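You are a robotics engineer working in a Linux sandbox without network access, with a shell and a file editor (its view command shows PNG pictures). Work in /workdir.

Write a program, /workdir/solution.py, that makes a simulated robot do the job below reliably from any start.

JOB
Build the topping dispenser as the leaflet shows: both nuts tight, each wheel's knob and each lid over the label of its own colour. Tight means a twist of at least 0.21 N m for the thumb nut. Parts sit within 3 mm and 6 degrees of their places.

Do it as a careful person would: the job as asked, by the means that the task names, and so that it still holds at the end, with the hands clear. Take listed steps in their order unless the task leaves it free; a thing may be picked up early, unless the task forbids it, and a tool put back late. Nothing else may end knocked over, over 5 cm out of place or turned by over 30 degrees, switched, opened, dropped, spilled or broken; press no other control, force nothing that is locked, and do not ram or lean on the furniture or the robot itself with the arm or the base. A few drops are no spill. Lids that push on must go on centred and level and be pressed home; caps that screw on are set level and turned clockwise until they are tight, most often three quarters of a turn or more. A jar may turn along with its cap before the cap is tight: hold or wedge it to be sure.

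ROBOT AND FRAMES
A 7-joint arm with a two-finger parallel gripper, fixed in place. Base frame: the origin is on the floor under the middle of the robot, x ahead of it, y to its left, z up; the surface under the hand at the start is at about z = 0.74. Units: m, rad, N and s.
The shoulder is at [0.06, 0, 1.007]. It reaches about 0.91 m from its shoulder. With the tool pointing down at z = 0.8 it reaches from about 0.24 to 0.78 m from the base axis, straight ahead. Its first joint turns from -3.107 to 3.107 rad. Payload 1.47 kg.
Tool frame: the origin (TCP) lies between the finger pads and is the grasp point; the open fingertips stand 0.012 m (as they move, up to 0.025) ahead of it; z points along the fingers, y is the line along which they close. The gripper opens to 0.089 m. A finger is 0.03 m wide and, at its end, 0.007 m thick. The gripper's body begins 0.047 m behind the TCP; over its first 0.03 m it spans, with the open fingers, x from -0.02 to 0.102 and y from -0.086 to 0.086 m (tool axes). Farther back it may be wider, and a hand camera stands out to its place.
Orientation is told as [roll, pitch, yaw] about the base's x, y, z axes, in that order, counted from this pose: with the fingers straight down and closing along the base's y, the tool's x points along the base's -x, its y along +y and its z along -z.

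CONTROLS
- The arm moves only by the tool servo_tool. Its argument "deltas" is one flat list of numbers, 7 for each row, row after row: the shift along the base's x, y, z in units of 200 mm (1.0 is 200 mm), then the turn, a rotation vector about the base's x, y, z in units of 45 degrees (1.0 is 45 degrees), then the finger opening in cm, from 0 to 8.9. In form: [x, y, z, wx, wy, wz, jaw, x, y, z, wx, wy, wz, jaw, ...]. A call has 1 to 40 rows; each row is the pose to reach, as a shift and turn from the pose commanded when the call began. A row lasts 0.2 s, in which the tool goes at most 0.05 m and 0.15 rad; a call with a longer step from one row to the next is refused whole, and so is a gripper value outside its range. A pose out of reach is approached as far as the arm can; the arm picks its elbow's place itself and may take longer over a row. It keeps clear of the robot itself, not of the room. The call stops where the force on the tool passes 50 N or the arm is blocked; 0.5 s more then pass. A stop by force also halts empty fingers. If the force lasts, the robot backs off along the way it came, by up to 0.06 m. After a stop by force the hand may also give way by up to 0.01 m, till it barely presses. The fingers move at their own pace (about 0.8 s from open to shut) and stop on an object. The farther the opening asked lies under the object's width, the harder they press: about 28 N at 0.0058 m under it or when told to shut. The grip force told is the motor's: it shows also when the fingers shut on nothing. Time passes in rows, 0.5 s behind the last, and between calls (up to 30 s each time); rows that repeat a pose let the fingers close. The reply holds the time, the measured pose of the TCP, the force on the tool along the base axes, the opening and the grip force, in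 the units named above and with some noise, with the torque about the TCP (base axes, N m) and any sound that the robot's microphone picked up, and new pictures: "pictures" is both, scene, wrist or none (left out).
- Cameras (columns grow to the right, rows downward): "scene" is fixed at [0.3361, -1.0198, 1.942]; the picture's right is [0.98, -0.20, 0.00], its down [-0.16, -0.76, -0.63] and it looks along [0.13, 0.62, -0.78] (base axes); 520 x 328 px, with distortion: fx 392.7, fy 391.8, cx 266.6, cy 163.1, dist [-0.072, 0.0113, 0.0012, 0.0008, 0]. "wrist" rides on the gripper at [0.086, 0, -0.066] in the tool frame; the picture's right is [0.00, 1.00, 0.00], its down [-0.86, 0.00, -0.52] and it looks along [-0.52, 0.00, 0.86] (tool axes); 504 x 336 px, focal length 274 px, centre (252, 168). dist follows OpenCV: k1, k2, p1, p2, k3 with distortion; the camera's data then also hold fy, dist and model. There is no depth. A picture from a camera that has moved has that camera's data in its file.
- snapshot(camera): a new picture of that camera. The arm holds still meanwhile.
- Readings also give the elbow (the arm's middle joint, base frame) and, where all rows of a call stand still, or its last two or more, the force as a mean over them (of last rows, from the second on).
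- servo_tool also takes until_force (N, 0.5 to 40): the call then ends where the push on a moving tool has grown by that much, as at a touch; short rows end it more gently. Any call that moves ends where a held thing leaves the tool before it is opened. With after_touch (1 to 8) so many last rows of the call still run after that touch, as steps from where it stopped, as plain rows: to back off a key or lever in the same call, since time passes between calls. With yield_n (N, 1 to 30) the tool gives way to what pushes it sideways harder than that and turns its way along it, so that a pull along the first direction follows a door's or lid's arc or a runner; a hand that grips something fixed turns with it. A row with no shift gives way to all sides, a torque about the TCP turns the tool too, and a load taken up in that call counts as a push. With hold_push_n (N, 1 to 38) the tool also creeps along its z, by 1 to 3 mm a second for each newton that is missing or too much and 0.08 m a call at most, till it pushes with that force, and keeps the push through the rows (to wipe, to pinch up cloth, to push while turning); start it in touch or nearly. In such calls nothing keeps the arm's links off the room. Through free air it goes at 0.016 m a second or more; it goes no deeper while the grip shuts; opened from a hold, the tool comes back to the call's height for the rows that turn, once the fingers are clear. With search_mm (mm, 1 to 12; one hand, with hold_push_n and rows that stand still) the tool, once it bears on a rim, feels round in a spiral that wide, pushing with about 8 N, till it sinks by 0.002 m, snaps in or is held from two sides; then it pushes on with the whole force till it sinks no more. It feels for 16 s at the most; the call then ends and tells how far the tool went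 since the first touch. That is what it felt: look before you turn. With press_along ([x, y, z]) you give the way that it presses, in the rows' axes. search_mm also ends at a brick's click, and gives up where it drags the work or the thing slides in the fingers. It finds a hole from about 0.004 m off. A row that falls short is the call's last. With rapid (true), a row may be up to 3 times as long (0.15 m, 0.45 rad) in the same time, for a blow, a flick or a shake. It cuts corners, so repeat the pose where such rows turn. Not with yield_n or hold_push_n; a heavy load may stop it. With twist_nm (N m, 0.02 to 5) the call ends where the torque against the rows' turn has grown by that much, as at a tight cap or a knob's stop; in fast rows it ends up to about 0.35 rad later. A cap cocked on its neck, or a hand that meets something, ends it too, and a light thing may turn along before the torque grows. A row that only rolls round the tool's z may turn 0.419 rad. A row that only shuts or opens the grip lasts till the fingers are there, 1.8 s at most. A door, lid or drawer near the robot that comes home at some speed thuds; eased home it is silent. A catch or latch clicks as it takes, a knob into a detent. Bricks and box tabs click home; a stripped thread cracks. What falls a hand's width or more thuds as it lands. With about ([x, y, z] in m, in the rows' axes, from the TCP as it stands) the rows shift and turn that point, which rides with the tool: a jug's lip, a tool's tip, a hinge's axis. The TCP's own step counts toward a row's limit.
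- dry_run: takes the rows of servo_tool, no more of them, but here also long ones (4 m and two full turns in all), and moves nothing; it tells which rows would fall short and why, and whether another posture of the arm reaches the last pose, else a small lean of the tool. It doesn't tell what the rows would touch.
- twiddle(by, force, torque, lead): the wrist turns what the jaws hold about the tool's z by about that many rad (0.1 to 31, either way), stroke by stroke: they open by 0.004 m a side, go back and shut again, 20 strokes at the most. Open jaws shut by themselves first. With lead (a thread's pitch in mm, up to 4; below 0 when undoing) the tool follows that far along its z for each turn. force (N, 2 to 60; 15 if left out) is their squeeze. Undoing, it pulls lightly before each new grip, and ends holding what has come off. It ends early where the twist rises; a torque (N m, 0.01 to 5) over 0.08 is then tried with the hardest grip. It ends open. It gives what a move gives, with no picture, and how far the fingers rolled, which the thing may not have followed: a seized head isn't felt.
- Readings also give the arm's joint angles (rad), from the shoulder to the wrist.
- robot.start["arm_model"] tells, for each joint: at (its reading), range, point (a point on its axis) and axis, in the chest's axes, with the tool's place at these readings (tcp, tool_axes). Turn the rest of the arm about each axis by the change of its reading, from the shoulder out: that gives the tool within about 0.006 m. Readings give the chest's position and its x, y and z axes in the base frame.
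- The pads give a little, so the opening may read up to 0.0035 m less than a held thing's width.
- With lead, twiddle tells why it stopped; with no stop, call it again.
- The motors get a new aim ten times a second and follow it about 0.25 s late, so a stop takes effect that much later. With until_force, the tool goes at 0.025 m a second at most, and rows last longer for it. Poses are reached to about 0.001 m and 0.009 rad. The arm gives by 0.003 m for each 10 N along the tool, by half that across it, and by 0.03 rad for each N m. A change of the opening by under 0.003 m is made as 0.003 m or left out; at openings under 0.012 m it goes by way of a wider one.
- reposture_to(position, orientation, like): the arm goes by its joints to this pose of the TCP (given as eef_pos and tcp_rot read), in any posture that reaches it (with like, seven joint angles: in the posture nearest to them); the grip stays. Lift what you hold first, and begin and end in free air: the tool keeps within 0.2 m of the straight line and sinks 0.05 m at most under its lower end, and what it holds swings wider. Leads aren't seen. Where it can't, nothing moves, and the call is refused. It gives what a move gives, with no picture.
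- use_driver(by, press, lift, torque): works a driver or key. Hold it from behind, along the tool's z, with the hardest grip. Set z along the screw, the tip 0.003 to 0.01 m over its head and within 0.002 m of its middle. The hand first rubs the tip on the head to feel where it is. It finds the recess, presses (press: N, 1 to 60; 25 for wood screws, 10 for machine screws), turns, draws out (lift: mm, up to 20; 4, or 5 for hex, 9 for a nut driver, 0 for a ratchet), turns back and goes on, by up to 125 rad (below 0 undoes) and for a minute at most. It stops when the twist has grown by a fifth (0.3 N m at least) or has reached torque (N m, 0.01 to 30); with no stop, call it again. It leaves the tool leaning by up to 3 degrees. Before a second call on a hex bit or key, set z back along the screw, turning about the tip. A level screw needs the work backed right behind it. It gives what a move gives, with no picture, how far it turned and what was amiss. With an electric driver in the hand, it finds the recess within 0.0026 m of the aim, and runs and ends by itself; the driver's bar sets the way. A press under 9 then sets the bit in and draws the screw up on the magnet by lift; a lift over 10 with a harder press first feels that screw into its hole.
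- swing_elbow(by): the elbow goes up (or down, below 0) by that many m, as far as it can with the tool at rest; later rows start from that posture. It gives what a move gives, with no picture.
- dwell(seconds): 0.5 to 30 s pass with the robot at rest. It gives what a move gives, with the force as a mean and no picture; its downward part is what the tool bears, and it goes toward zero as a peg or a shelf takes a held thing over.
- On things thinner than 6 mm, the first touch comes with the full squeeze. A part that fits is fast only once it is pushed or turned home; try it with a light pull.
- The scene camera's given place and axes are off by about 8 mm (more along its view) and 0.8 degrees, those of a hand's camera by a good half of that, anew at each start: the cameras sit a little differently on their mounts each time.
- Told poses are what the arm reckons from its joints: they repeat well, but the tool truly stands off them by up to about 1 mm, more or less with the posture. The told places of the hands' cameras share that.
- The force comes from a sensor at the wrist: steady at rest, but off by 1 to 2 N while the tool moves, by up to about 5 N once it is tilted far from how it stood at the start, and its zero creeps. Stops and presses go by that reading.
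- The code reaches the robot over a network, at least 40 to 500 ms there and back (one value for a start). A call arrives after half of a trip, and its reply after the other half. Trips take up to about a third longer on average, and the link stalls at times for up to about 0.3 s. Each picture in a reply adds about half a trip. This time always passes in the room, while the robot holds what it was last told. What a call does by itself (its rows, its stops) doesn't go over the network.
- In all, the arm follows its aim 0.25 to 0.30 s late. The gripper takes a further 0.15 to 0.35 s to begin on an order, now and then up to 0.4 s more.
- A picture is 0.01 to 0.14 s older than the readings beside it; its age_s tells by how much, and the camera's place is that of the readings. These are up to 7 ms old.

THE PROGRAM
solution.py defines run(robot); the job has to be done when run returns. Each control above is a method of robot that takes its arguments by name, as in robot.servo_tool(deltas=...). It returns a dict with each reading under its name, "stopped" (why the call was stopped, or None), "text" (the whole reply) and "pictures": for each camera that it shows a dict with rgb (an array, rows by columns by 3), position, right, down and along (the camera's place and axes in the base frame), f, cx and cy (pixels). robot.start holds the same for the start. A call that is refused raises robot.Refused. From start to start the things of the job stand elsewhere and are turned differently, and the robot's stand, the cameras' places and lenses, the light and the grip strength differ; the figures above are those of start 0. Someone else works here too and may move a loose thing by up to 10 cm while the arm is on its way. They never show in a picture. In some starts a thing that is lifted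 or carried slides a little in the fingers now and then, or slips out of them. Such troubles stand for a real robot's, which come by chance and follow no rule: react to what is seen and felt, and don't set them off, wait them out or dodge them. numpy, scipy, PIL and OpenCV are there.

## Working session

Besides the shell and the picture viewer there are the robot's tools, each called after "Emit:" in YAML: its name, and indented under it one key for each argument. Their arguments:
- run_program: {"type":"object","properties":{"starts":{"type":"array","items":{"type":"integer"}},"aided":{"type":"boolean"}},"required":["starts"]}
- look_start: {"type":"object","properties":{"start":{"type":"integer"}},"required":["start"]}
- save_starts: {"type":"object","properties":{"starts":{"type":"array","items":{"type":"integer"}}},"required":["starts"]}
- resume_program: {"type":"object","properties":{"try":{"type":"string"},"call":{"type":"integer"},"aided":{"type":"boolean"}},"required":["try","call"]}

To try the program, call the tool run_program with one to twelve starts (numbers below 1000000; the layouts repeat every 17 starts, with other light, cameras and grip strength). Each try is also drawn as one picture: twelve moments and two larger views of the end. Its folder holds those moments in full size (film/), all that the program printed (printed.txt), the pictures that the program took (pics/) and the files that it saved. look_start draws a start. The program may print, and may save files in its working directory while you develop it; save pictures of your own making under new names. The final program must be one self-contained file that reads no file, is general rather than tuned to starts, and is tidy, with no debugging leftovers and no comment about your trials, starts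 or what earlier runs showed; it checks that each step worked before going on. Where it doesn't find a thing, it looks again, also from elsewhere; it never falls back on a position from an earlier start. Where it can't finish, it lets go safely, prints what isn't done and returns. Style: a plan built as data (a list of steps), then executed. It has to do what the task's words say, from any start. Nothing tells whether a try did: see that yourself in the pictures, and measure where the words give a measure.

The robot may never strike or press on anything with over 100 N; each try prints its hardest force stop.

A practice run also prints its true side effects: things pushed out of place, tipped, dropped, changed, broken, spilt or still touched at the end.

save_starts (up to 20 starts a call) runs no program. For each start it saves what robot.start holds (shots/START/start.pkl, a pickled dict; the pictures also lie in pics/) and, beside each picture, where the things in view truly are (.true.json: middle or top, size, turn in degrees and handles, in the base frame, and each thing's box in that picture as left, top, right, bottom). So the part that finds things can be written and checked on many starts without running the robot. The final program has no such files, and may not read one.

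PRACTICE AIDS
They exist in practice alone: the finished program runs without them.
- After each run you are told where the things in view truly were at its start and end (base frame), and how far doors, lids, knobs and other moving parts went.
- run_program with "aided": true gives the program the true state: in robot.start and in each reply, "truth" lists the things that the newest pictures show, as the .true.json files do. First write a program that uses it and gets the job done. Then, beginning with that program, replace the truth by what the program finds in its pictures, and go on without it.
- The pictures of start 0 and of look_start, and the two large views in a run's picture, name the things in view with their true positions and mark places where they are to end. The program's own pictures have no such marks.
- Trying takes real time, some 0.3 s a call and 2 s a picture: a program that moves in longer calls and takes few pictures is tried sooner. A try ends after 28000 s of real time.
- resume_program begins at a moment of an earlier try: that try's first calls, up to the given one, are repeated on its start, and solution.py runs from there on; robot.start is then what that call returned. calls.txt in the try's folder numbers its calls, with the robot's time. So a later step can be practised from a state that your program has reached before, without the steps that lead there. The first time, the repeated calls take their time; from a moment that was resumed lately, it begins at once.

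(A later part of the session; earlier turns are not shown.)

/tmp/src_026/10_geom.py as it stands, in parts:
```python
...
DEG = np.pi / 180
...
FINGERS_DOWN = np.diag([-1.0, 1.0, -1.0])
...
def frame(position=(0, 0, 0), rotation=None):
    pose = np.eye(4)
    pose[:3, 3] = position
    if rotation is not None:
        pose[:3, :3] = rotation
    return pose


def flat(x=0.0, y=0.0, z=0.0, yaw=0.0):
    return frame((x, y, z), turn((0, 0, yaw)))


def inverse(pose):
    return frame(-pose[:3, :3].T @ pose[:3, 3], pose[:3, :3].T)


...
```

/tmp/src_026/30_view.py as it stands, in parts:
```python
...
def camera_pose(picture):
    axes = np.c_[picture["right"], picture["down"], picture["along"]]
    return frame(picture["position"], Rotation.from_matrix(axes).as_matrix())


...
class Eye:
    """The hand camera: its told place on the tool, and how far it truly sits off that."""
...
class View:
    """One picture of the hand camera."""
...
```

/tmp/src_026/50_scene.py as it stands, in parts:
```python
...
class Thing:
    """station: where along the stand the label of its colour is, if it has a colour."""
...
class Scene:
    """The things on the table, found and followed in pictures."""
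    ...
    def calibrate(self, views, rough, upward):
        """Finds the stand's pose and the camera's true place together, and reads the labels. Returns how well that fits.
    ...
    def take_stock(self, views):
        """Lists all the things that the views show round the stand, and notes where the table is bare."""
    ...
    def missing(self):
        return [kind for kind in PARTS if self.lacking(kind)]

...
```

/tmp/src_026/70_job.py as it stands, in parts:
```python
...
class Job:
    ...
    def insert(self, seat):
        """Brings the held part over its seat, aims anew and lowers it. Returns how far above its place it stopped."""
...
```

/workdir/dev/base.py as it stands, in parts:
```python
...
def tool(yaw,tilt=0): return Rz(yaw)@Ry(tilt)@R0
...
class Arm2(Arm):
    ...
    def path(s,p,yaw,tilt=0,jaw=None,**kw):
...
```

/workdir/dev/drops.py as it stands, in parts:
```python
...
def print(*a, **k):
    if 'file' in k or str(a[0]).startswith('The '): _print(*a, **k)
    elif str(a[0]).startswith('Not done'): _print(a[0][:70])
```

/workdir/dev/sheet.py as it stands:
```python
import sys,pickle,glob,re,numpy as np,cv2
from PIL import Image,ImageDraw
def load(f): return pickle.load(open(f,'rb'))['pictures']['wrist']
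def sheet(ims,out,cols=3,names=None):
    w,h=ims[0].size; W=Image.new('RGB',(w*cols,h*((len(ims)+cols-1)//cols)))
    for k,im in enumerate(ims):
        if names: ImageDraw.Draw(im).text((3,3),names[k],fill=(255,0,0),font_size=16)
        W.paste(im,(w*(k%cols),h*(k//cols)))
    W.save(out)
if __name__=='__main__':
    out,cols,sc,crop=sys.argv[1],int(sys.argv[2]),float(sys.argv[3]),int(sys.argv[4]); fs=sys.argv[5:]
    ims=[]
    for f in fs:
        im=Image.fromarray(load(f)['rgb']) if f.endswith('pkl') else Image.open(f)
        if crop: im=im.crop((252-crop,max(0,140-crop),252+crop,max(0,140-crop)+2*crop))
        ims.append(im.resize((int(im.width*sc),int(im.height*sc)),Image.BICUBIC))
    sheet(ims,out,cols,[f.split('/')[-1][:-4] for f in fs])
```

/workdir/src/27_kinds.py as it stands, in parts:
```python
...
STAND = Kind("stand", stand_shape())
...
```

Emit:
run_program:
  starts: [612,613,615,616,618,621,622,623,626,628]

```text
start 612: the program ran to its end; ended at 1669 s after 552 calls; force stops 0; side effects: none; picture: runs/030_start612/film.png
truly, at the start (base frame, m): dispenser stand middle [0.502, -0.001, 0.801], turned -80.0 degrees; crumb tray middle [0.544, -0.352, 0.748], turned -80.0 degrees; tray grate middle [0.654, -0.372, 0.749], turned -63.0 degrees; bridge plate middle [0.387, -0.041, 0.756], turned -79.0 degrees; chute middle [0.308, 0.403, 0.77], turned -67.0 degrees; purple paddle wheel middle [0.553, -0.56, 0.757], turned 179.0 degrees; hopper middle [0.521, 0.353, 0.789], turned 9.0 degrees; purple hopper lid middle [0.639, 0.061, 0.752], turned -55.0 degrees; chute middle [0.616, 0.294, 0.77], turned 116.0 degrees; orange paddle wheel middle [0.44, -0.467, 0.757], turned -76.0 degrees; hopper middle [0.344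, 0.203, 0.789], turned -2.0 degrees; orange hopper lid middle [0.718, 0.437, 0.752], turned -143.0 degrees; chute middle [0.326, 0.293, 0.77], turned 4.0 degrees; green paddle wheel middle [0.438, -0.32, 0.757], turned -27.0 degrees; hopper middle [0.489, 0.229, 0.789], turned -86.0 degrees; green hopper lid middle [0.415, 0.345, 0.752], turned -79.0 degrees
truly, at the end (base frame, m): dispenser stand middle [0.502, -0.001, 0.801], turned -80.0 degrees; crumb tray middle [0.51, 0.001, 0.762], turned -80.0 degrees; tray grate middle [0.51, 0.0, 0.767], turned -79.0 degrees; bridge plate middle [0.51, 0.001, 0.844], turned 100.0 degrees; chute middle [0.51, 0.001, 0.856], turned -79.0 degrees; purple paddle wheel middle [0.487, 0.079, 0.872], turned -80.0 degrees; hopper middle [0.496, 0.08, 0.927], turned -79.0 degrees; purple hopper lid middle [0.496, 0.081, 0.981], turned -79.0 degrees; chute middle [0.495, 0.08, 0.856], turned 100.0 degrees; orange paddle wheel middle [0.501, 0.0, 0.872], turned -79.0 degrees; hopper middle [0.51, 0.002, 0.927], turned -79.0 degrees; orange hopper lid middle [0.511, 0.002, 0.981], turned 101.0 degrees; chute middle [0.525, -0.078, 0.856], turned -80.0 degrees; green paddle wheel middle [0.516, -0.08, 0.872], turned -80.0 degrees; hopper middle [0.525, -0.078, 0.927], turned -80.0 degrees; green hopper lid middle [0.526, -0.078, 0.981], turned -80.0 degrees
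mount the bridge plate: the part slipped out of the fingers
mount the left paddle wheel: the paddle wheel was not between the fingers
mount the left paddle wheel: the part slipped out of the fingers
mount the left paddle wheel: the part slipped out of the fingers
mount the middle hopper: the part slipped out of the fingers
The dispenser is built.

start 613: the program ran to its end; ended at 864 s after 329 calls; force stops 0; side effects: none; picture: runs/030_start613/film.png
truly, at the start (base frame, m): dispenser stand middle [0.502, -0.023, 0.801], turned -86.0 degrees; crumb tray middle [0.488, -0.381, 0.748], turned -83.0 degrees; tray grate middle [0.751, -0.398, 0.749], turned 76.0 degrees; bridge plate middle [0.384, -0.046, 0.756], turned -85.0 degrees; chute middle [0.737, 0.346, 0.77], turned -58.0 degrees; purple paddle wheel middle [0.383, -0.387, 0.757], turned -92.0 degrees; hopper middle [0.645, 0.211, 0.789], turned 138.0 degrees; purple hopper lid middle [0.65, 0.046, 0.752], turned -121.0 degrees; chute middle [0.485, 0.396, 0.77], turned -169.0 degrees; orange paddle wheel middle [0.391, -0.496, 0.757], turned 45.0 degrees; hopper middle [0.558, 0.296, 0.789], turned -81.0 degrees; orange hopper lid middle [0.343, 0.386, 0.752], turned -146.0 degrees; chute middle [0.363, 0.18, 0.77], turned -107.0 degrees; green paddle wheel middle [0.367, -0.277, 0.757], turned 161.0 degrees; hopper middle [0.53, 0.208, 0.789], turned 162.0 degrees; green hopper lid middle [0.34, 0.298, 0.752], turned -85.0 degrees
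truly, at the end (base frame, m): dispenser stand middle [0.502, -0.023, 0.801], turned -86.0 degrees; crumb tray middle [0.486, -0.384, 0.748], turned -83.0 degrees; tray grate middle [0.751, -0.398, 0.749], turned 76.0 degrees; bridge plate middle [0.384, -0.046, 0.756], turned -85.0 degrees; chute middle [0.737, 0.346, 0.77], turned -58.0 degrees; purple paddle wheel middle [0.383, -0.387, 0.757], turned -92.0 degrees; hopper middle [0.645, 0.211, 0.789], turned 138.0 degrees; purple hopper lid middle [0.65, 0.046, 0.752], turned -121.0 degrees; chute middle [0.485, 0.396, 0.77], turned -169.0 degrees; orange paddle wheel middle [0.391, -0.496, 0.757], turned 45.0 degrees; hopper middle [0.558, 0.296, 0.789], turned -81.0 degrees; orange hopper lid middle [0.343, 0.386, 0.752], turned -146.0 degrees; chute middle [0.363, 0.18, 0.77], turned -107.0 degrees; green paddle wheel middle [0.367, -0.277, 0.757], turned 161.0 degrees; hopper middle [0.53, 0.208, 0.789], turned 162.0 degrees; green hopper lid middle [0.34, 0.298, 0.752], turned -85.0 degrees
mount the crumb tray: the part slipped out of the fingers
mount the crumb tray: the crumb tray was not between the fingers
mount the crumb tray: the crumb tray was not between the fingers
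mount the crumb tray: the crumb tray was not between the fingers
mount the crumb tray: there is no way to take the crumb tray
mount the crumb tray: there is no way to take the crumb tray
mount the crumb tray: there is no way to take the crumb tray
mount the crumb tray: there is no way to take the crumb tray
Not done: mount the crumb tray; mount the grate; bring forward the parts behind the stand; mount the bridge plate; find the bridge plate's empty rest; mount the left thumb nut; mount the right thumb nut; mount the left chute; mount the middle chute; mount the right chute; mount the left paddle wheel; mount the middle paddle wheel; mount the right paddle wheel; mount the left hopper; mount the middle hopper; mount the right hopper; mount the left lid; mount the middle lid; mount the right lid; inspect the dispenser.

start 615: the program ran to its end; ended at 1294 s after 389 calls; force stops 0; side effects: none; picture: runs/030_start615/film.png
truly, at the start (base frame, m): dispenser stand middle [0.571, 0.013, 0.801], turned -93.0 degrees; crumb tray middle [0.512, -0.297, 0.748], turned -91.0 degrees; tray grate middle [0.608, -0.338, 0.749], turned -92.0 degrees; bridge plate middle [0.425, 0.089, 0.756], turned -96.0 degrees; chute middle [0.427, 0.413, 0.77], turned -119.0 degrees; purple paddle wheel middle [0.411, -0.251, 0.757], turned 49.0 degrees; hopper middle [0.725, 0.191, 0.789], turned -166.0 degrees; purple hopper lid middle [0.536, 0.253, 0.752], turned 178.0 degrees; chute middle [0.554, 0.341, 0.77], turned -102.0 degrees; orange paddle wheel middle [0.404, -0.493, 0.757], turned 111.0 degrees; hopper middle [0.703, 0.34, 0.789], turned 135.0 degrees; orange hopper lid middle [0.561, 0.429, 0.752], turned 69.0 degrees; chute middle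 [0.437, 0.311, 0.77], turned 152.0 degrees; green paddle wheel middle [0.725, -0.344, 0.757], turned 82.0 degrees; hopper middle [0.72, -0.081, 0.789], turned -54.0 degrees; green hopper lid middle [0.836, 0.319, 0.752], turned -147.0 degrees
truly, at the end (base frame, m): dispenser stand middle [0.571, 0.013, 0.801], turned -93.0 degrees; crumb tray middle [0.579, 0.012, 0.762], turned -93.0 degrees; tray grate middle [0.579, 0.012, 0.767], turned -93.0 degrees; bridge plate middle [0.579, 0.012, 0.844], turned -93.0 degrees; chute middle [0.575, -0.068, 0.856], turned -93.0 degrees; purple paddle wheel middle [0.575, 0.093, 0.872], turned -93.0 degrees; hopper middle [0.585, 0.092, 0.927], turned -93.0 degrees; purple hopper lid middle [0.585, 0.092, 0.981], turned 87.0 degrees; chute middle [0.58, 0.012, 0.856], turned -93.0 degrees; orange paddle wheel middle [0.571, 0.013, 0.872], turned -93.0 degrees; hopper middle [0.575, -0.068, 0.927], turned 87.0 degrees; orange hopper lid middle [0.581, 0.011, 0.981], turned 87.0 degrees; chute middle [0.584, 0.093, 0.856], turned 87.0 degrees; green paddle wheel middle [0.566, -0.068, 0.872], turned -93.0 degrees; hopper middle [0.58, 0.012, 0.927], turned -93.0 degrees; green hopper lid middle [0.575, -0.068, 0.981], turned -93.0 degrees
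The dispenser is built.

start 616: the program ran to its end; ended at 1291 s after 401 calls; force stops 0; side effects: none; picture: runs/030_start616/film.png
truly, at the start (base frame, m): dispenser stand middle [0.448, -0.324, 0.801], turned -93.0 degrees; crumb tray middle [0.397, -0.636, 0.748], turned -95.0 degrees; tray grate middle [0.48, -0.637, 0.749], turned -94.0 degrees; bridge plate middle [0.321, -0.306, 0.756], turned 84.0 degrees; chute middle [0.444, 0.161, 0.77], turned -84.0 degrees; purple paddle wheel middle [0.555, -0.662, 0.757], turned -14.0 degrees; hopper middle [0.59, 0.018, 0.789], turned 157.0 degrees; purple hopper lid middle [0.306, -0.084, 0.752], turned 179.0 degrees; chute middle [0.676, 0.12, 0.77], turned -55.0 degrees; orange paddle wheel middle [0.266, -0.674, 0.757], turned 60.0 degrees; hopper middle [0.59, -0.185, 0.789], turned 7.0 degrees; orange hopper lid middle [0.477, -0.015, 0.752], turned -101.0 degrees; chute middle [0.57, -0.077, 0.77], turned -1.0 degrees; green paddle wheel middle [0.312, -0.55, 0.757], turned -48.0 degrees; hopper middle [0.584, -0.314, 0.789], turned -131.0 degrees; green hopper lid middle [0.347, 0.035, 0.752], turned -141.0 degrees
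truly, at the end (base frame, m): dispenser stand middle [0.448, -0.324, 0.801], turned -93.0 degrees; crumb tray middle [0.456, -0.324, 0.762], turned -93.0 degrees; tray grate middle [0.456, -0.323, 0.767], turned -93.0 degrees; bridge plate middle [0.456, -0.324, 0.844], turned 87.0 degrees; chute middle [0.461, -0.245, 0.856], turned -93.0 degrees; purple paddle wheel middle [0.451, -0.245, 0.872], turned -93.0 degrees; hopper middle [0.461, -0.245, 0.927], turned 87.0 degrees; purple hopper lid middle [0.461, -0.245, 0.981], turned 87.0 degrees; chute middle [0.457, -0.325, 0.856], turned -93.0 degrees; orange paddle wheel middle [0.448, -0.324, 0.872], turned -93.0 degrees; hopper middle [0.457, -0.325, 0.927], turned -93.0 degrees; orange hopper lid middle [0.457, -0.325, 0.981], turned -93.0 degrees; chute middle [0.453, -0.405, 0.856], turned 87.0 degrees; green paddle wheel middle [0.445, -0.404, 0.872], turned -93.0 degrees; hopper middle [0.453, -0.405, 0.927], turned 87.0 degrees; green hopper lid middle [0.453, -0.405, 0.981], turned 87.0 degrees
The dispenser is built.

start 618: the program ran to its end; ended at 1370 s after 425 calls; force stops 0; side effects: none; picture: runs/030_start618/film.png
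truly, at the start (base frame, m): dispenser stand middle [0.462, 0.014, 0.801], turned -93.0 degrees; crumb tray middle [0.427, -0.294, 0.748], turned 84.0 degrees; tray grate middle [0.541, -0.365, 0.749], turned 103.0 degrees; bridge plate middle [0.313, 0.01, 0.756], turned -105.0 degrees; chute middle [0.414, 0.472, 0.77], turned -13.0 degrees; purple paddle wheel middle [0.292, -0.29, 0.757], turned -77.0 degrees; hopper middle [0.674, 0.414, 0.789], turned -91.0 degrees; purple hopper lid middle [0.593, 0.031, 0.752], turned -11.0 degrees; chute middle [0.425, 0.327, 0.77], turned 92.0 degrees; orange paddle wheel middle [0.331, -0.435, 0.757], turned -172.0 degrees; hopper middle [0.56, 0.333, 0.789], turned -94.0 degrees; orange hopper lid middle [0.501, 0.463, 0.752], turned -79.0 degrees; chute middle [0.384, 0.248, 0.77], turned -80.0 degrees; green paddle wheel middle [0.34, -0.216, 0.757], turned -103.0 degrees; hopper middle [0.532, 0.235, 0.789], turned -102.0 degrees; green hopper lid middle [0.687, 0.3, 0.752], turned -89.0 degrees
truly, at the end (base frame, m): dispenser stand middle [0.461, 0.013, 0.801], turned -93.0 degrees; crumb tray middle [0.469, 0.012, 0.762], turned 87.0 degrees; tray grate middle [0.469, 0.012, 0.767], turned 87.0 degrees; bridge plate middle [0.469, 0.013, 0.844], turned -93.0 degrees; chute middle [0.474, 0.094, 0.856], turned -93.0 degrees; purple paddle wheel middle [0.465, 0.094, 0.872], turned -93.0 degrees; hopper middle [0.464, -0.066, 0.927], turned -93.0 degrees; purple hopper lid middle [0.475, 0.094, 0.981], turned -93.0 degrees; orange paddle wheel middle [0.46, 0.014, 0.872], turned -93.0 degrees; hopper middle [0.469, 0.014, 0.927], turned -94.0 degrees; orange hopper lid middle [0.47, 0.014, 0.981], turned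 -93.0 degrees; chute middle [0.469, 0.014, 0.856], turned -93.0 degrees; green paddle wheel middle [0.455, -0.066, 0.872], turned -93.0 degrees; hopper middle [0.474, 0.094, 0.927], turned -93.0 degrees; green hopper lid middle [0.464, -0.066, 0.981], turned -93.0 degrees; thumb nut middle [0.477, 0.161, 0.856], turned -107.0 degrees
mount the middle hopper: the hopper is not where it was
The dispenser is built.

start 621: the program ran to its end; ended at 1201 s after 403 calls; force stops 0; side effects: none; picture: runs/030_start621/film.png
truly, at the start (base frame, m): dispenser stand middle [0.571, 0.134, 0.801], turned -79.0 degrees; crumb tray middle [0.572, -0.19, 0.748], turned -90.0 degrees; tray grate middle [0.729, -0.185, 0.749], turned 135.0 degrees; bridge plate middle [0.386, 0.224, 0.756], turned -78.0 degrees; chute middle [0.365, 0.46, 0.77], turned 24.0 degrees; purple paddle wheel middle [0.429, -0.22, 0.757], turned -80.0 degrees; hopper middle [0.661, 0.609, 0.789], turned 97.0 degrees; purple hopper lid middle [0.701, 0.436, 0.752], turned -113.0 degrees; chute middle [0.469, 0.365, 0.77], turned -154.0 degrees; orange paddle wheel middle [0.475, -0.345, 0.757], turned 152.0 degrees; hopper middle [0.469, 0.47, 0.789], turned 10.0 degrees; orange hopper lid middle [0.495, 0.561, 0.752], turned -95.0 degrees; chute middle [0.39, 0.562, 0.77], turned -35.0 degrees; green paddle wheel middle [0.441, -0.056, 0.757], turned 2.0 degrees; hopper middle [0.564, 0.407, 0.789], turned -16.0 degrees; green hopper lid middle [0.706, 0.338, 0.752], turned -162.0 degrees
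truly, at the end (base frame, m): dispenser stand middle [0.571, 0.134, 0.801], turned -79.0 degrees; crumb tray middle [0.579, 0.135, 0.762], turned -79.0 degrees; tray grate middle [0.578, 0.136, 0.767], turned 101.0 degrees; bridge plate middle [0.58, 0.135, 0.844], turned -79.0 degrees; chute middle [0.58, 0.135, 0.856], turned -79.0 degrees; purple paddle wheel middle [0.555, 0.212, 0.872], turned -79.0 degrees; hopper middle [0.596, 0.056, 0.927], turned 101.0 degrees; purple hopper lid middle [0.566, 0.214, 0.981], turned -79.0 degrees; chute middle [0.595, 0.057, 0.856], turned 101.0 degrees; orange paddle wheel middle [0.572, 0.134, 0.872], turned -79.0 degrees; hopper middle [0.565, 0.214, 0.927], turned -79.0 degrees; orange hopper lid middle [0.581, 0.134, 0.981], turned -79.0 degrees; chute middle [0.565, 0.213, 0.856], turned -79.0 degrees; green paddle wheel middle [0.586, 0.055, 0.872], turned -79.0 degrees; hopper middle [0.581, 0.134, 0.927], turned -79.0 degrees; green hopper lid middle [0.596, 0.056, 0.981], turned -79.0 degrees
The dispenser is built.

start 622: the program ran to its end; ended at 2032 s after 635 calls; force stops 0; side effects: none; picture: runs/030_start622/film.png
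truly, at the start (base frame, m): dispenser stand middle [0.501, -0.221, 0.801], turned -132.0 degrees; crumb tray middle [0.326, -0.501, 0.748], turned -126.0 degrees; tray grate middle [0.407, -0.558, 0.749], turned 53.0 degrees; bridge plate middle [0.358, -0.154, 0.755], turned -146.0 degrees; chute middle [0.881, -0.02, 0.77], turned 0.0 degrees; purple paddle wheel middle [0.252, -0.41, 0.757], turned -157.0 degrees; hopper middle [0.81, 0.067, 0.789], turned -88.0 degrees; purple hopper lid middle [0.661, -0.279, 0.752], turned 68.0 degrees; chute middle [0.508, 0.061, 0.77], turned -8.0 degrees; orange paddle wheel middle [0.174, -0.341, 0.757], turned 127.0 degrees; hopper middle [0.83, -0.167, 0.789], turned 14.0 degrees; orange hopper lid middle [0.699, 0.184, 0.752], turned 163.0 degrees; chute middle [0.584, 0.004, 0.77], turned -117.0 degrees; green paddle wheel middle [0.542, -0.421, 0.757], turned 45.0 degrees; hopper middle [0.753, -0.059, 0.789], turned 6.0 degrees; green hopper lid middle [0.628, 0.115, 0.752], turned -117.0 degrees
truly, at the end (base frame, m): dispenser stand middle [0.501, -0.221, 0.801], turned -132.0 degrees; crumb tray middle [0.506, -0.226, 0.762], turned -132.0 degrees; tray grate middle [0.507, -0.226, 0.767], turned 48.0 degrees; bridge plate middle [0.508, -0.226, 0.844], turned -132.0 degrees; chute middle [0.454, -0.285, 0.856], turned -132.0 degrees; purple paddle wheel middle [0.555, -0.162, 0.872], turned -131.0 degrees; hopper middle [0.508, -0.226, 0.927], turned -132.0 degrees; purple hopper lid middle [0.561, -0.167, 0.981], turned 49.0 degrees; chute middle [0.508, -0.226, 0.856], turned -132.0 degrees; orange paddle wheel middle [0.502, -0.22, 0.872], turned -132.0 degrees; hopper middle [0.455, -0.286, 0.927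], turned 48.0 degrees; orange hopper lid middle [0.509, -0.226, 0.981], turned 48.0 degrees; chute middle [0.561, -0.167, 0.856], turned -131.0 degrees; green paddle wheel middle [0.447, -0.28, 0.872], turned -132.0 degrees; hopper middle [0.561, -0.167, 0.927], turned 49.0 degrees; green hopper lid middle [0.455, -0.286, 0.981], turned -132.0 degrees
mount the left thumb nut: the part slipped out of the fingers
mount the right thumb nut: the thumb nut was not between the fingers
The dispenser is built.

start 623: the program ran to its end; ended at 1301 s after 429 calls; force stops 0; side effects: none; picture: runs/030_start623/film.png
truly, at the start (base frame, m): dispenser stand middle [0.555, -0.061, 0.801], turned -100.0 degrees; crumb tray middle [0.439, -0.396, 0.748], turned -103.0 degrees; tray grate middle [0.525, -0.426, 0.749], turned -100.0 degrees; bridge plate middle [0.407, -0.08, 0.756], turned -98.0 degrees; chute middle [0.47, 0.284, 0.77], turned 63.0 degrees; purple paddle wheel middle [0.336, -0.342, 0.757], turned -155.0 degrees; hopper middle [0.835, 0.201, 0.789], turned -101.0 degrees; purple hopper lid middle [0.6, 0.24, 0.752], turned 139.0 degrees; chute middle [0.682, 0.32, 0.77], turned 52.0 degrees; orange paddle wheel middle [0.635, -0.336, 0.757], turned -27.0 degrees; hopper middle [0.773, 0.105, 0.789], turned 144.0 degrees; orange hopper lid middle [0.864, 0.291, 0.752], turned 98.0 degrees; chute middle [0.421, 0.139, 0.77], turned 65.0 degrees; green paddle wheel middle [0.306, -0.538, 0.757], turned 138.0 degrees; hopper middle [0.67, -0.213, 0.789], turned -48.0 degrees; green hopper lid middle [0.511, 0.365, 0.752], turned 161.0 degrees
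truly, at the end (base frame, m): dispenser stand middle [0.555, -0.061, 0.801], turned -100.0 degrees; crumb tray middle [0.563, -0.063, 0.762], turned -100.0 degrees; tray grate middle [0.564, -0.064, 0.767], turned -100.0 degrees; bridge plate middle [0.563, -0.063, 0.844], turned -100.0 degrees; chute middle [0.564, -0.063, 0.856], turned 80.0 degrees; purple paddle wheel middle [0.568, 0.017, 0.872], turned -100.0 degrees; hopper middle [0.55, -0.142, 0.927], turned -100.0 degrees; purple hopper lid middle [0.578, 0.015, 0.981], turned 80.0 degrees; chute middle [0.55, -0.142, 0.856], turned 80.0 degrees; orange paddle wheel middle [0.554, -0.062, 0.872], turned -100.0 degrees; hopper middle [0.564, -0.063, 0.927], turned -100.0 degrees; orange hopper lid middle [0.564, -0.063, 0.981], turned 80.0 degrees; chute middle [0.577, 0.015, 0.856], turned 80.0 degrees; green paddle wheel middle [0.541, -0.14, 0.872], turned -100.0 degrees; hopper middle [0.577, 0.015, 0.927], turned -100.0 degrees; green hopper lid middle [0.55, -0.141, 0.981], turned 80.0 degrees
mount the left paddle wheel: the paddle wheel is not where it was
The dispenser is built.

start 626: the program ran to its end; ended at 1608 s after 490 calls; force stops 0; side effects: none; picture: runs/030_start626/film.png
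truly, at the start (base frame, m): dispenser stand middle [0.579, -0.049, 0.801], turned -101.0 degrees; crumb tray middle [0.516, -0.386, 0.748], turned -106.0 degrees; tray grate middle [0.695, -0.426, 0.749], turned -11.0 degrees; bridge plate middle [0.456, -0.022, 0.756], turned -100.0 degrees; chute middle [0.524, 0.41, 0.77], turned 144.0 degrees; purple paddle wheel middle [0.415, -0.34, 0.757], turned 86.0 degrees; hopper middle [0.868, 0.314, 0.789], turned -82.0 degrees; purple hopper lid middle [0.732, -0.047, 0.752], turned 2.0 degrees; chute middle [0.659, 0.204, 0.77], turned -145.0 degrees; orange paddle wheel middle [0.373, -0.447, 0.757], turned -126.0 degrees; hopper middle [0.729, 0.293, 0.789], turned 132.0 degrees; orange hopper lid middle [0.63, 0.342, 0.752], turned -4.0 degrees; chute middle [0.558, 0.242, 0.77], turned -87.0 degrees; green paddle wheel middle [0.43, -0.27, 0.757], turned -97.0 degrees; hopper middle [0.748, 0.111, 0.789], turned 174.0 degrees; green hopper lid middle [0.834, 0.196, 0.752], turned 103.0 degrees
truly, at the end (base frame, m): dispenser stand middle [0.579, -0.049, 0.801], turned -101.0 degrees; crumb tray middle [0.587, -0.051, 0.762], turned -101.0 degrees; tray grate middle [0.586, -0.051, 0.767], turned 79.0 degrees; bridge plate middle [0.587, -0.052, 0.844], turned -101.0 degrees; chute middle [0.572, -0.13, 0.856], turned 79.0 degrees; purple paddle wheel middle [0.594, 0.029, 0.872], turned -101.0 degrees; hopper middle [0.573, -0.13, 0.927], turned -101.0 degrees; purple hopper lid middle [0.604, 0.026, 0.981], turned 79.0 degrees; chute middle [0.603, 0.026, 0.856], turned 79.0 degrees; orange paddle wheel middle [0.579, -0.05, 0.872], turned -102.0 degrees; hopper middle [0.588, -0.052, 0.927], turned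 78.0 degrees; orange hopper lid middle [0.588, -0.051, 0.981], turned -102.0 degrees; chute middle [0.587, -0.052, 0.856], turned -102.0 degrees; green paddle wheel middle [0.563, -0.128, 0.872], turned -101.0 degrees; hopper middle [0.604, 0.026, 0.927], turned -101.0 degrees; green hopper lid middle [0.573, -0.13, 0.981], turned 79.0 degrees
mount the left thumb nut: the thumb nut was not between the fingers
mount the left chute: the part slipped out of the fingers
The dispenser is built.

start 628: the program ran to its end; ended at 1735 s after 533 calls; force stops 0; side effects: none; picture: runs/030_start628/film.png
truly, at the start (base frame, m): dispenser stand middle [0.588, 0.048, 0.801], turned -96.0 degrees; crumb tray middle [0.604, -0.324, 0.748], turned -70.0 degrees; tray grate middle [0.737, -0.311, 0.749], turned -79.0 degrees; bridge plate middle [0.425, 0.008, 0.756], turned -83.0 degrees; chute middle [0.431, 0.489, 0.77], turned -150.0 degrees; purple paddle wheel middle [0.428, -0.272, 0.757], turned -50.0 degrees; hopper middle [0.632, 0.426, 0.789], turned -89.0 degrees; purple hopper lid middle [0.591, 0.297, 0.752], turned -84.0 degrees; chute middle [0.417, 0.376, 0.77], turned 147.0 degrees; orange paddle wheel middle [0.463, -0.355, 0.757], turned -88.0 degrees; hopper middle [0.691, 0.33, 0.789], turned 44.0 degrees; orange hopper lid middle [0.526, 0.491, 0.752], turned 146.0 degrees; chute middle [0.418, 0.282, 0.77], turned -100.0 degrees; green paddle wheel middle [0.446, -0.459, 0.757], turned 154.0 degrees; hopper middle [0.856, 0.333, 0.789], turned 113.0 degrees; green hopper lid middle [0.515, 0.387, 0.752], turned -88.0 degrees
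truly, at the end (base frame, m): dispenser stand middle [0.588, 0.048, 0.801], turned -97.0 degrees; crumb tray middle [0.596, 0.047, 0.762], turned -97.0 degrees; tray grate middle [0.596, 0.047, 0.767], turned 83.0 degrees; bridge plate middle [0.596, 0.046, 0.844], turned -97.0 degrees; chute middle [0.587, -0.033, 0.856], turned 83.0 degrees; purple paddle wheel middle [0.596, 0.127, 0.872], turned -97.0 degrees; hopper middle [0.596, 0.046, 0.927], turned -96.0 degrees; purple hopper lid middle [0.591, 0.297, 0.752], turned -84.0 degrees; chute middle [0.605, 0.125, 0.856], turned 83.0 degrees; orange paddle wheel middle [0.587, 0.047, 0.872], turned -96.0 degrees; hopper middle [0.605, 0.125, 0.927], turned 84.0 degrees; orange hopper lid middle [0.526, 0.491, 0.752], turned 146.0 degrees; chute middle [0.596, 0.046, 0.856], turned -96.0 degrees; green paddle wheel middle [0.578, -0.033, 0.872], turned -97.0 degrees; hopper middle [0.856, 0.333, 0.789], turned 113.0 degrees; thumb nut middle [0.612, 0.195, 0.856], turned 28.0 degrees
mount the bridge plate: the part slipped out of the fingers
mount the left paddle wheel: the paddle wheel was not between the fingers
mount the right hopper: the hopper could not be reached: the hand met something
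mount the right hopper: a move ended early: stopped in row 14: the arm was blocked (forearm on something outside); the commanded pose is now the measured one
mount the right hopper: a move ended early: stopped in row 14: the arm was blocked (forearm on something outside); the commanded pose is now the measured one
mount the right hopper: a move ended early: stopped in row 14: the arm was blocked (forearm on something outside); the commanded pose is now the measured one
mount the right hopper: a move ended early: stopped in row 14: the arm was blocked (forearm on something outside); the commanded pose is now the measured one
mount the right hopper: a move ended early: stopped in row 14: the arm was blocked (forearm on something outside); the commanded pose is now the measured one
mount the right hopper: a move ended early: stopped in row 14: the arm was blocked (forearm on something outside); the commanded pose is now the measured one
mount the right hopper: the hopper could not be reached: the hand met something
Not done: mount the right hopper; mount the left lid; mount the middle lid; mount the right lid; inspect the dispenser.
```

```bash
cd /workdir; cat > dev/raw.py <<'E'
"""untraced runs: python dev/raw.py RUN a b [zmax] -> tool poses of pictures, sheet v/raw.png"""
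import sys,glob,json; sys.path.insert(0,'/workdir/dev')
from sheet import *
ims=[];names=[]; a,b=map(int,sys.argv[2:4]); zmax=float(sys.argv[4]) if len(sys.argv)>4 else 9
for f in sorted(glob.glob(f'runs/{sys.argv[1]}/pics/*wrist.png')):
    n=int(f.split('/')[-1][:3]); j=json.load(open(f[:-3]+'json')); al,d=np.array(j['along']),np.array(j['down']); z=.86*al-.52*d; x=-.52*al-.86*d; p=np.array(j['position'])-.086*x+.066*z
    if a<=n<=b and p[2]<zmax: ims.append(Image.open(f).resize((378,252))); names.append(str(n)); print(n,p.round(3),round(np.degrees(np.arccos(-z[2]/np.linalg.norm(z)))),end=' | ')
sheet(ims[:12],'v/raw.png',3,names)
E
python dev/raw.py 030_start613 45 330 0.86
```

```text
101 [ 0.486 -0.38   0.838] 0 | 162 [ 0.51  -0.026  0.851] 0 | 201 [ 0.509 -0.023  0.859] 3 | 239 [ 0.5   -0.02   0.855] 5 | 
```

View /workdir/v/raw.png

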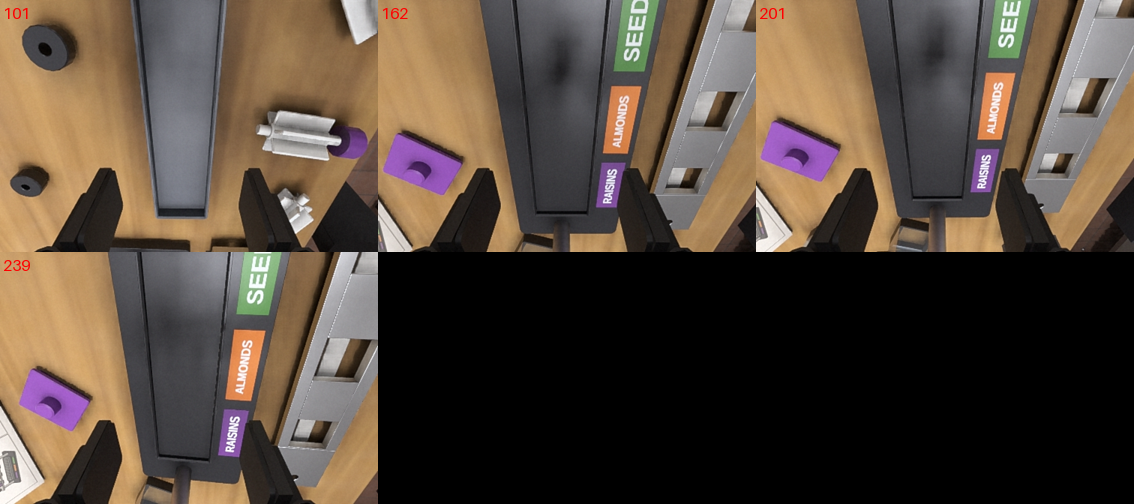

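```bash
cd /workdir && sed -n '/^class View/,/def on_level/p' src/30_view.py | head -24; cat > dev/replay.py <<'E'
"""scene of an untraced run from its pictures"""
import sys; sys.path.insert(0,'/workdir/dev')
from t_rum import *
def raw_views(d,jaws={}):
    s=pickle.load(open('/workdir/shots/0/start.pkl','rb')); tool=frame(s['eef_pos'],Rotation.from_euler('xyz',s['tcp_rot']).as_matrix()@FINGERS_DOWN)
    eye=Eye(inverse(tool)@camera_pose(s['pictures']['wrist'])); V=[]
    for f in sorted(glob.glob(f'/workdir/runs/{d}/pics/*wrist.png'))[1:]:
        p=json.load(open(f[:-3]+'json')); p['rgb']=np.array(Image.open(f).convert('RGB')); n=int(f.split('/')[-1][:3]); v=View(p,eye,jaws.get(n,.0887)); v.n=n; V.append(v)
    return V
def raw_scene(V,stand):
    sc=Scene(); sc.stand=Thing(STAND,stand,None,True); sc.things=[sc.stand]; sc.calibrate(V[1:7],stand,0); return sc
if __name__=='__main__':
    V=raw_views('030_start613'); print([v.n for v in V if v.n<170]); sc=raw_scene(V,flat(.502,-.023,.74,-86*DEG))
    sc.take_stock(V[7:19]); print('missing',[k.name for k in sc.missing()])
    sc.take_stock(V[7:31]); print('missing',[k.name for k in sc.missing()]); pickle.dump([(t.kind.name,t.pose,t.station,t.mounted) for t in sc.things],open('/tmp/613.pkl','wb'))
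    print([(v.n,v.tool[:3,3].round(2).tolist()) for v in V if 99<v.n<165])
E
OMP_NUM_THREADS=1 python dev/replay.py
```

```text
class View:
    """One picture of the hand camera."""

    def __init__(self, picture, eye, opening):
        self.eye, self.opening = eye, opening
        self.told = camera_pose(picture)
        self.f, self.centre = picture["f"], np.array([picture["cx"], picture["cy"]]) - 0.5
        self.rgb = np.ascontiguousarray(picture["rgb"])
        self.size = np.array(self.rgb.shape[1::-1])
        smooth = cv2.GaussianBlur(self.rgb.astype(np.float32), (0, 0), 0.6)
        self.slopes = [cv2.Scharr(smooth, -1, dx, 1 - dx) / 32 for dx in (1, 0)]
        self.tool = self.told @ inverse(eye.mount)
        self.fingers = finger_shape(opening), self.tool

    @property
    def pose(self):
        return self.told @ self.eye.error

    def pixels(self, points):
        """Where points given in the camera's frame show."""
        return points[..., :2] / np.maximum(points[..., 2:], 1e-3) * self.f + self.centre

    def project(self, points):
        return self.pixels(carry(inverse(self.pose), points))
[5, 7, 10, 13, 15, 18, 20, 29, 31, 34, 36, 39, 41, 46, 49, 51, 54, 56, 59, 62, 66, 69, 71, 74, 78, 83, 85, 87, 90, 92, 94, 99, 101, 112, 114, 117, 119, 123, 125, 127, 129, 132, 134, 136, 139, 141, 144, 146, 148, 151, 153, 155, 157, 160, 162]
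missing ['hopper']
missing []
[(101, [0.49, -0.38, 0.84]), (112, [0.28, -0.53, 1.05]), (114, [0.4, -0.53, 1.05]), (117, [0.39, -0.39, 1.05]), (119, [0.51, -0.36, 1.05]), (123, [0.61, -0.15, 1.05]), (125, [0.63, -0.27, 1.05]), (127, [0.49, -0.28, 1.05]), (129, [0.47, -0.4, 1.05]), (132, [0.22, -0.64, 0.99]), (134, [0.18, -0.62, 0.99]), (136, [0.19, -0.66, 0.99]), (139, [0.2, -0.62, 0.99]), (141, [0.21, -0.61, 1.0]), (144, [0.18, -0.62, 1.0]), (146, [0.17, -0.56, 0.99]), (148, [0.22, -0.59, 1.0]), (151, [0.51, -0.01, 0.98]), (153, [0.47, -0.04, 0.97]), (155, [0.53, -0.05, 0.98]), (157, [0.53, -0.02, 0.98]), (160, [0.46, -0.08, 0.88]), (162, [0.51, -0.03, 0.85])]
```

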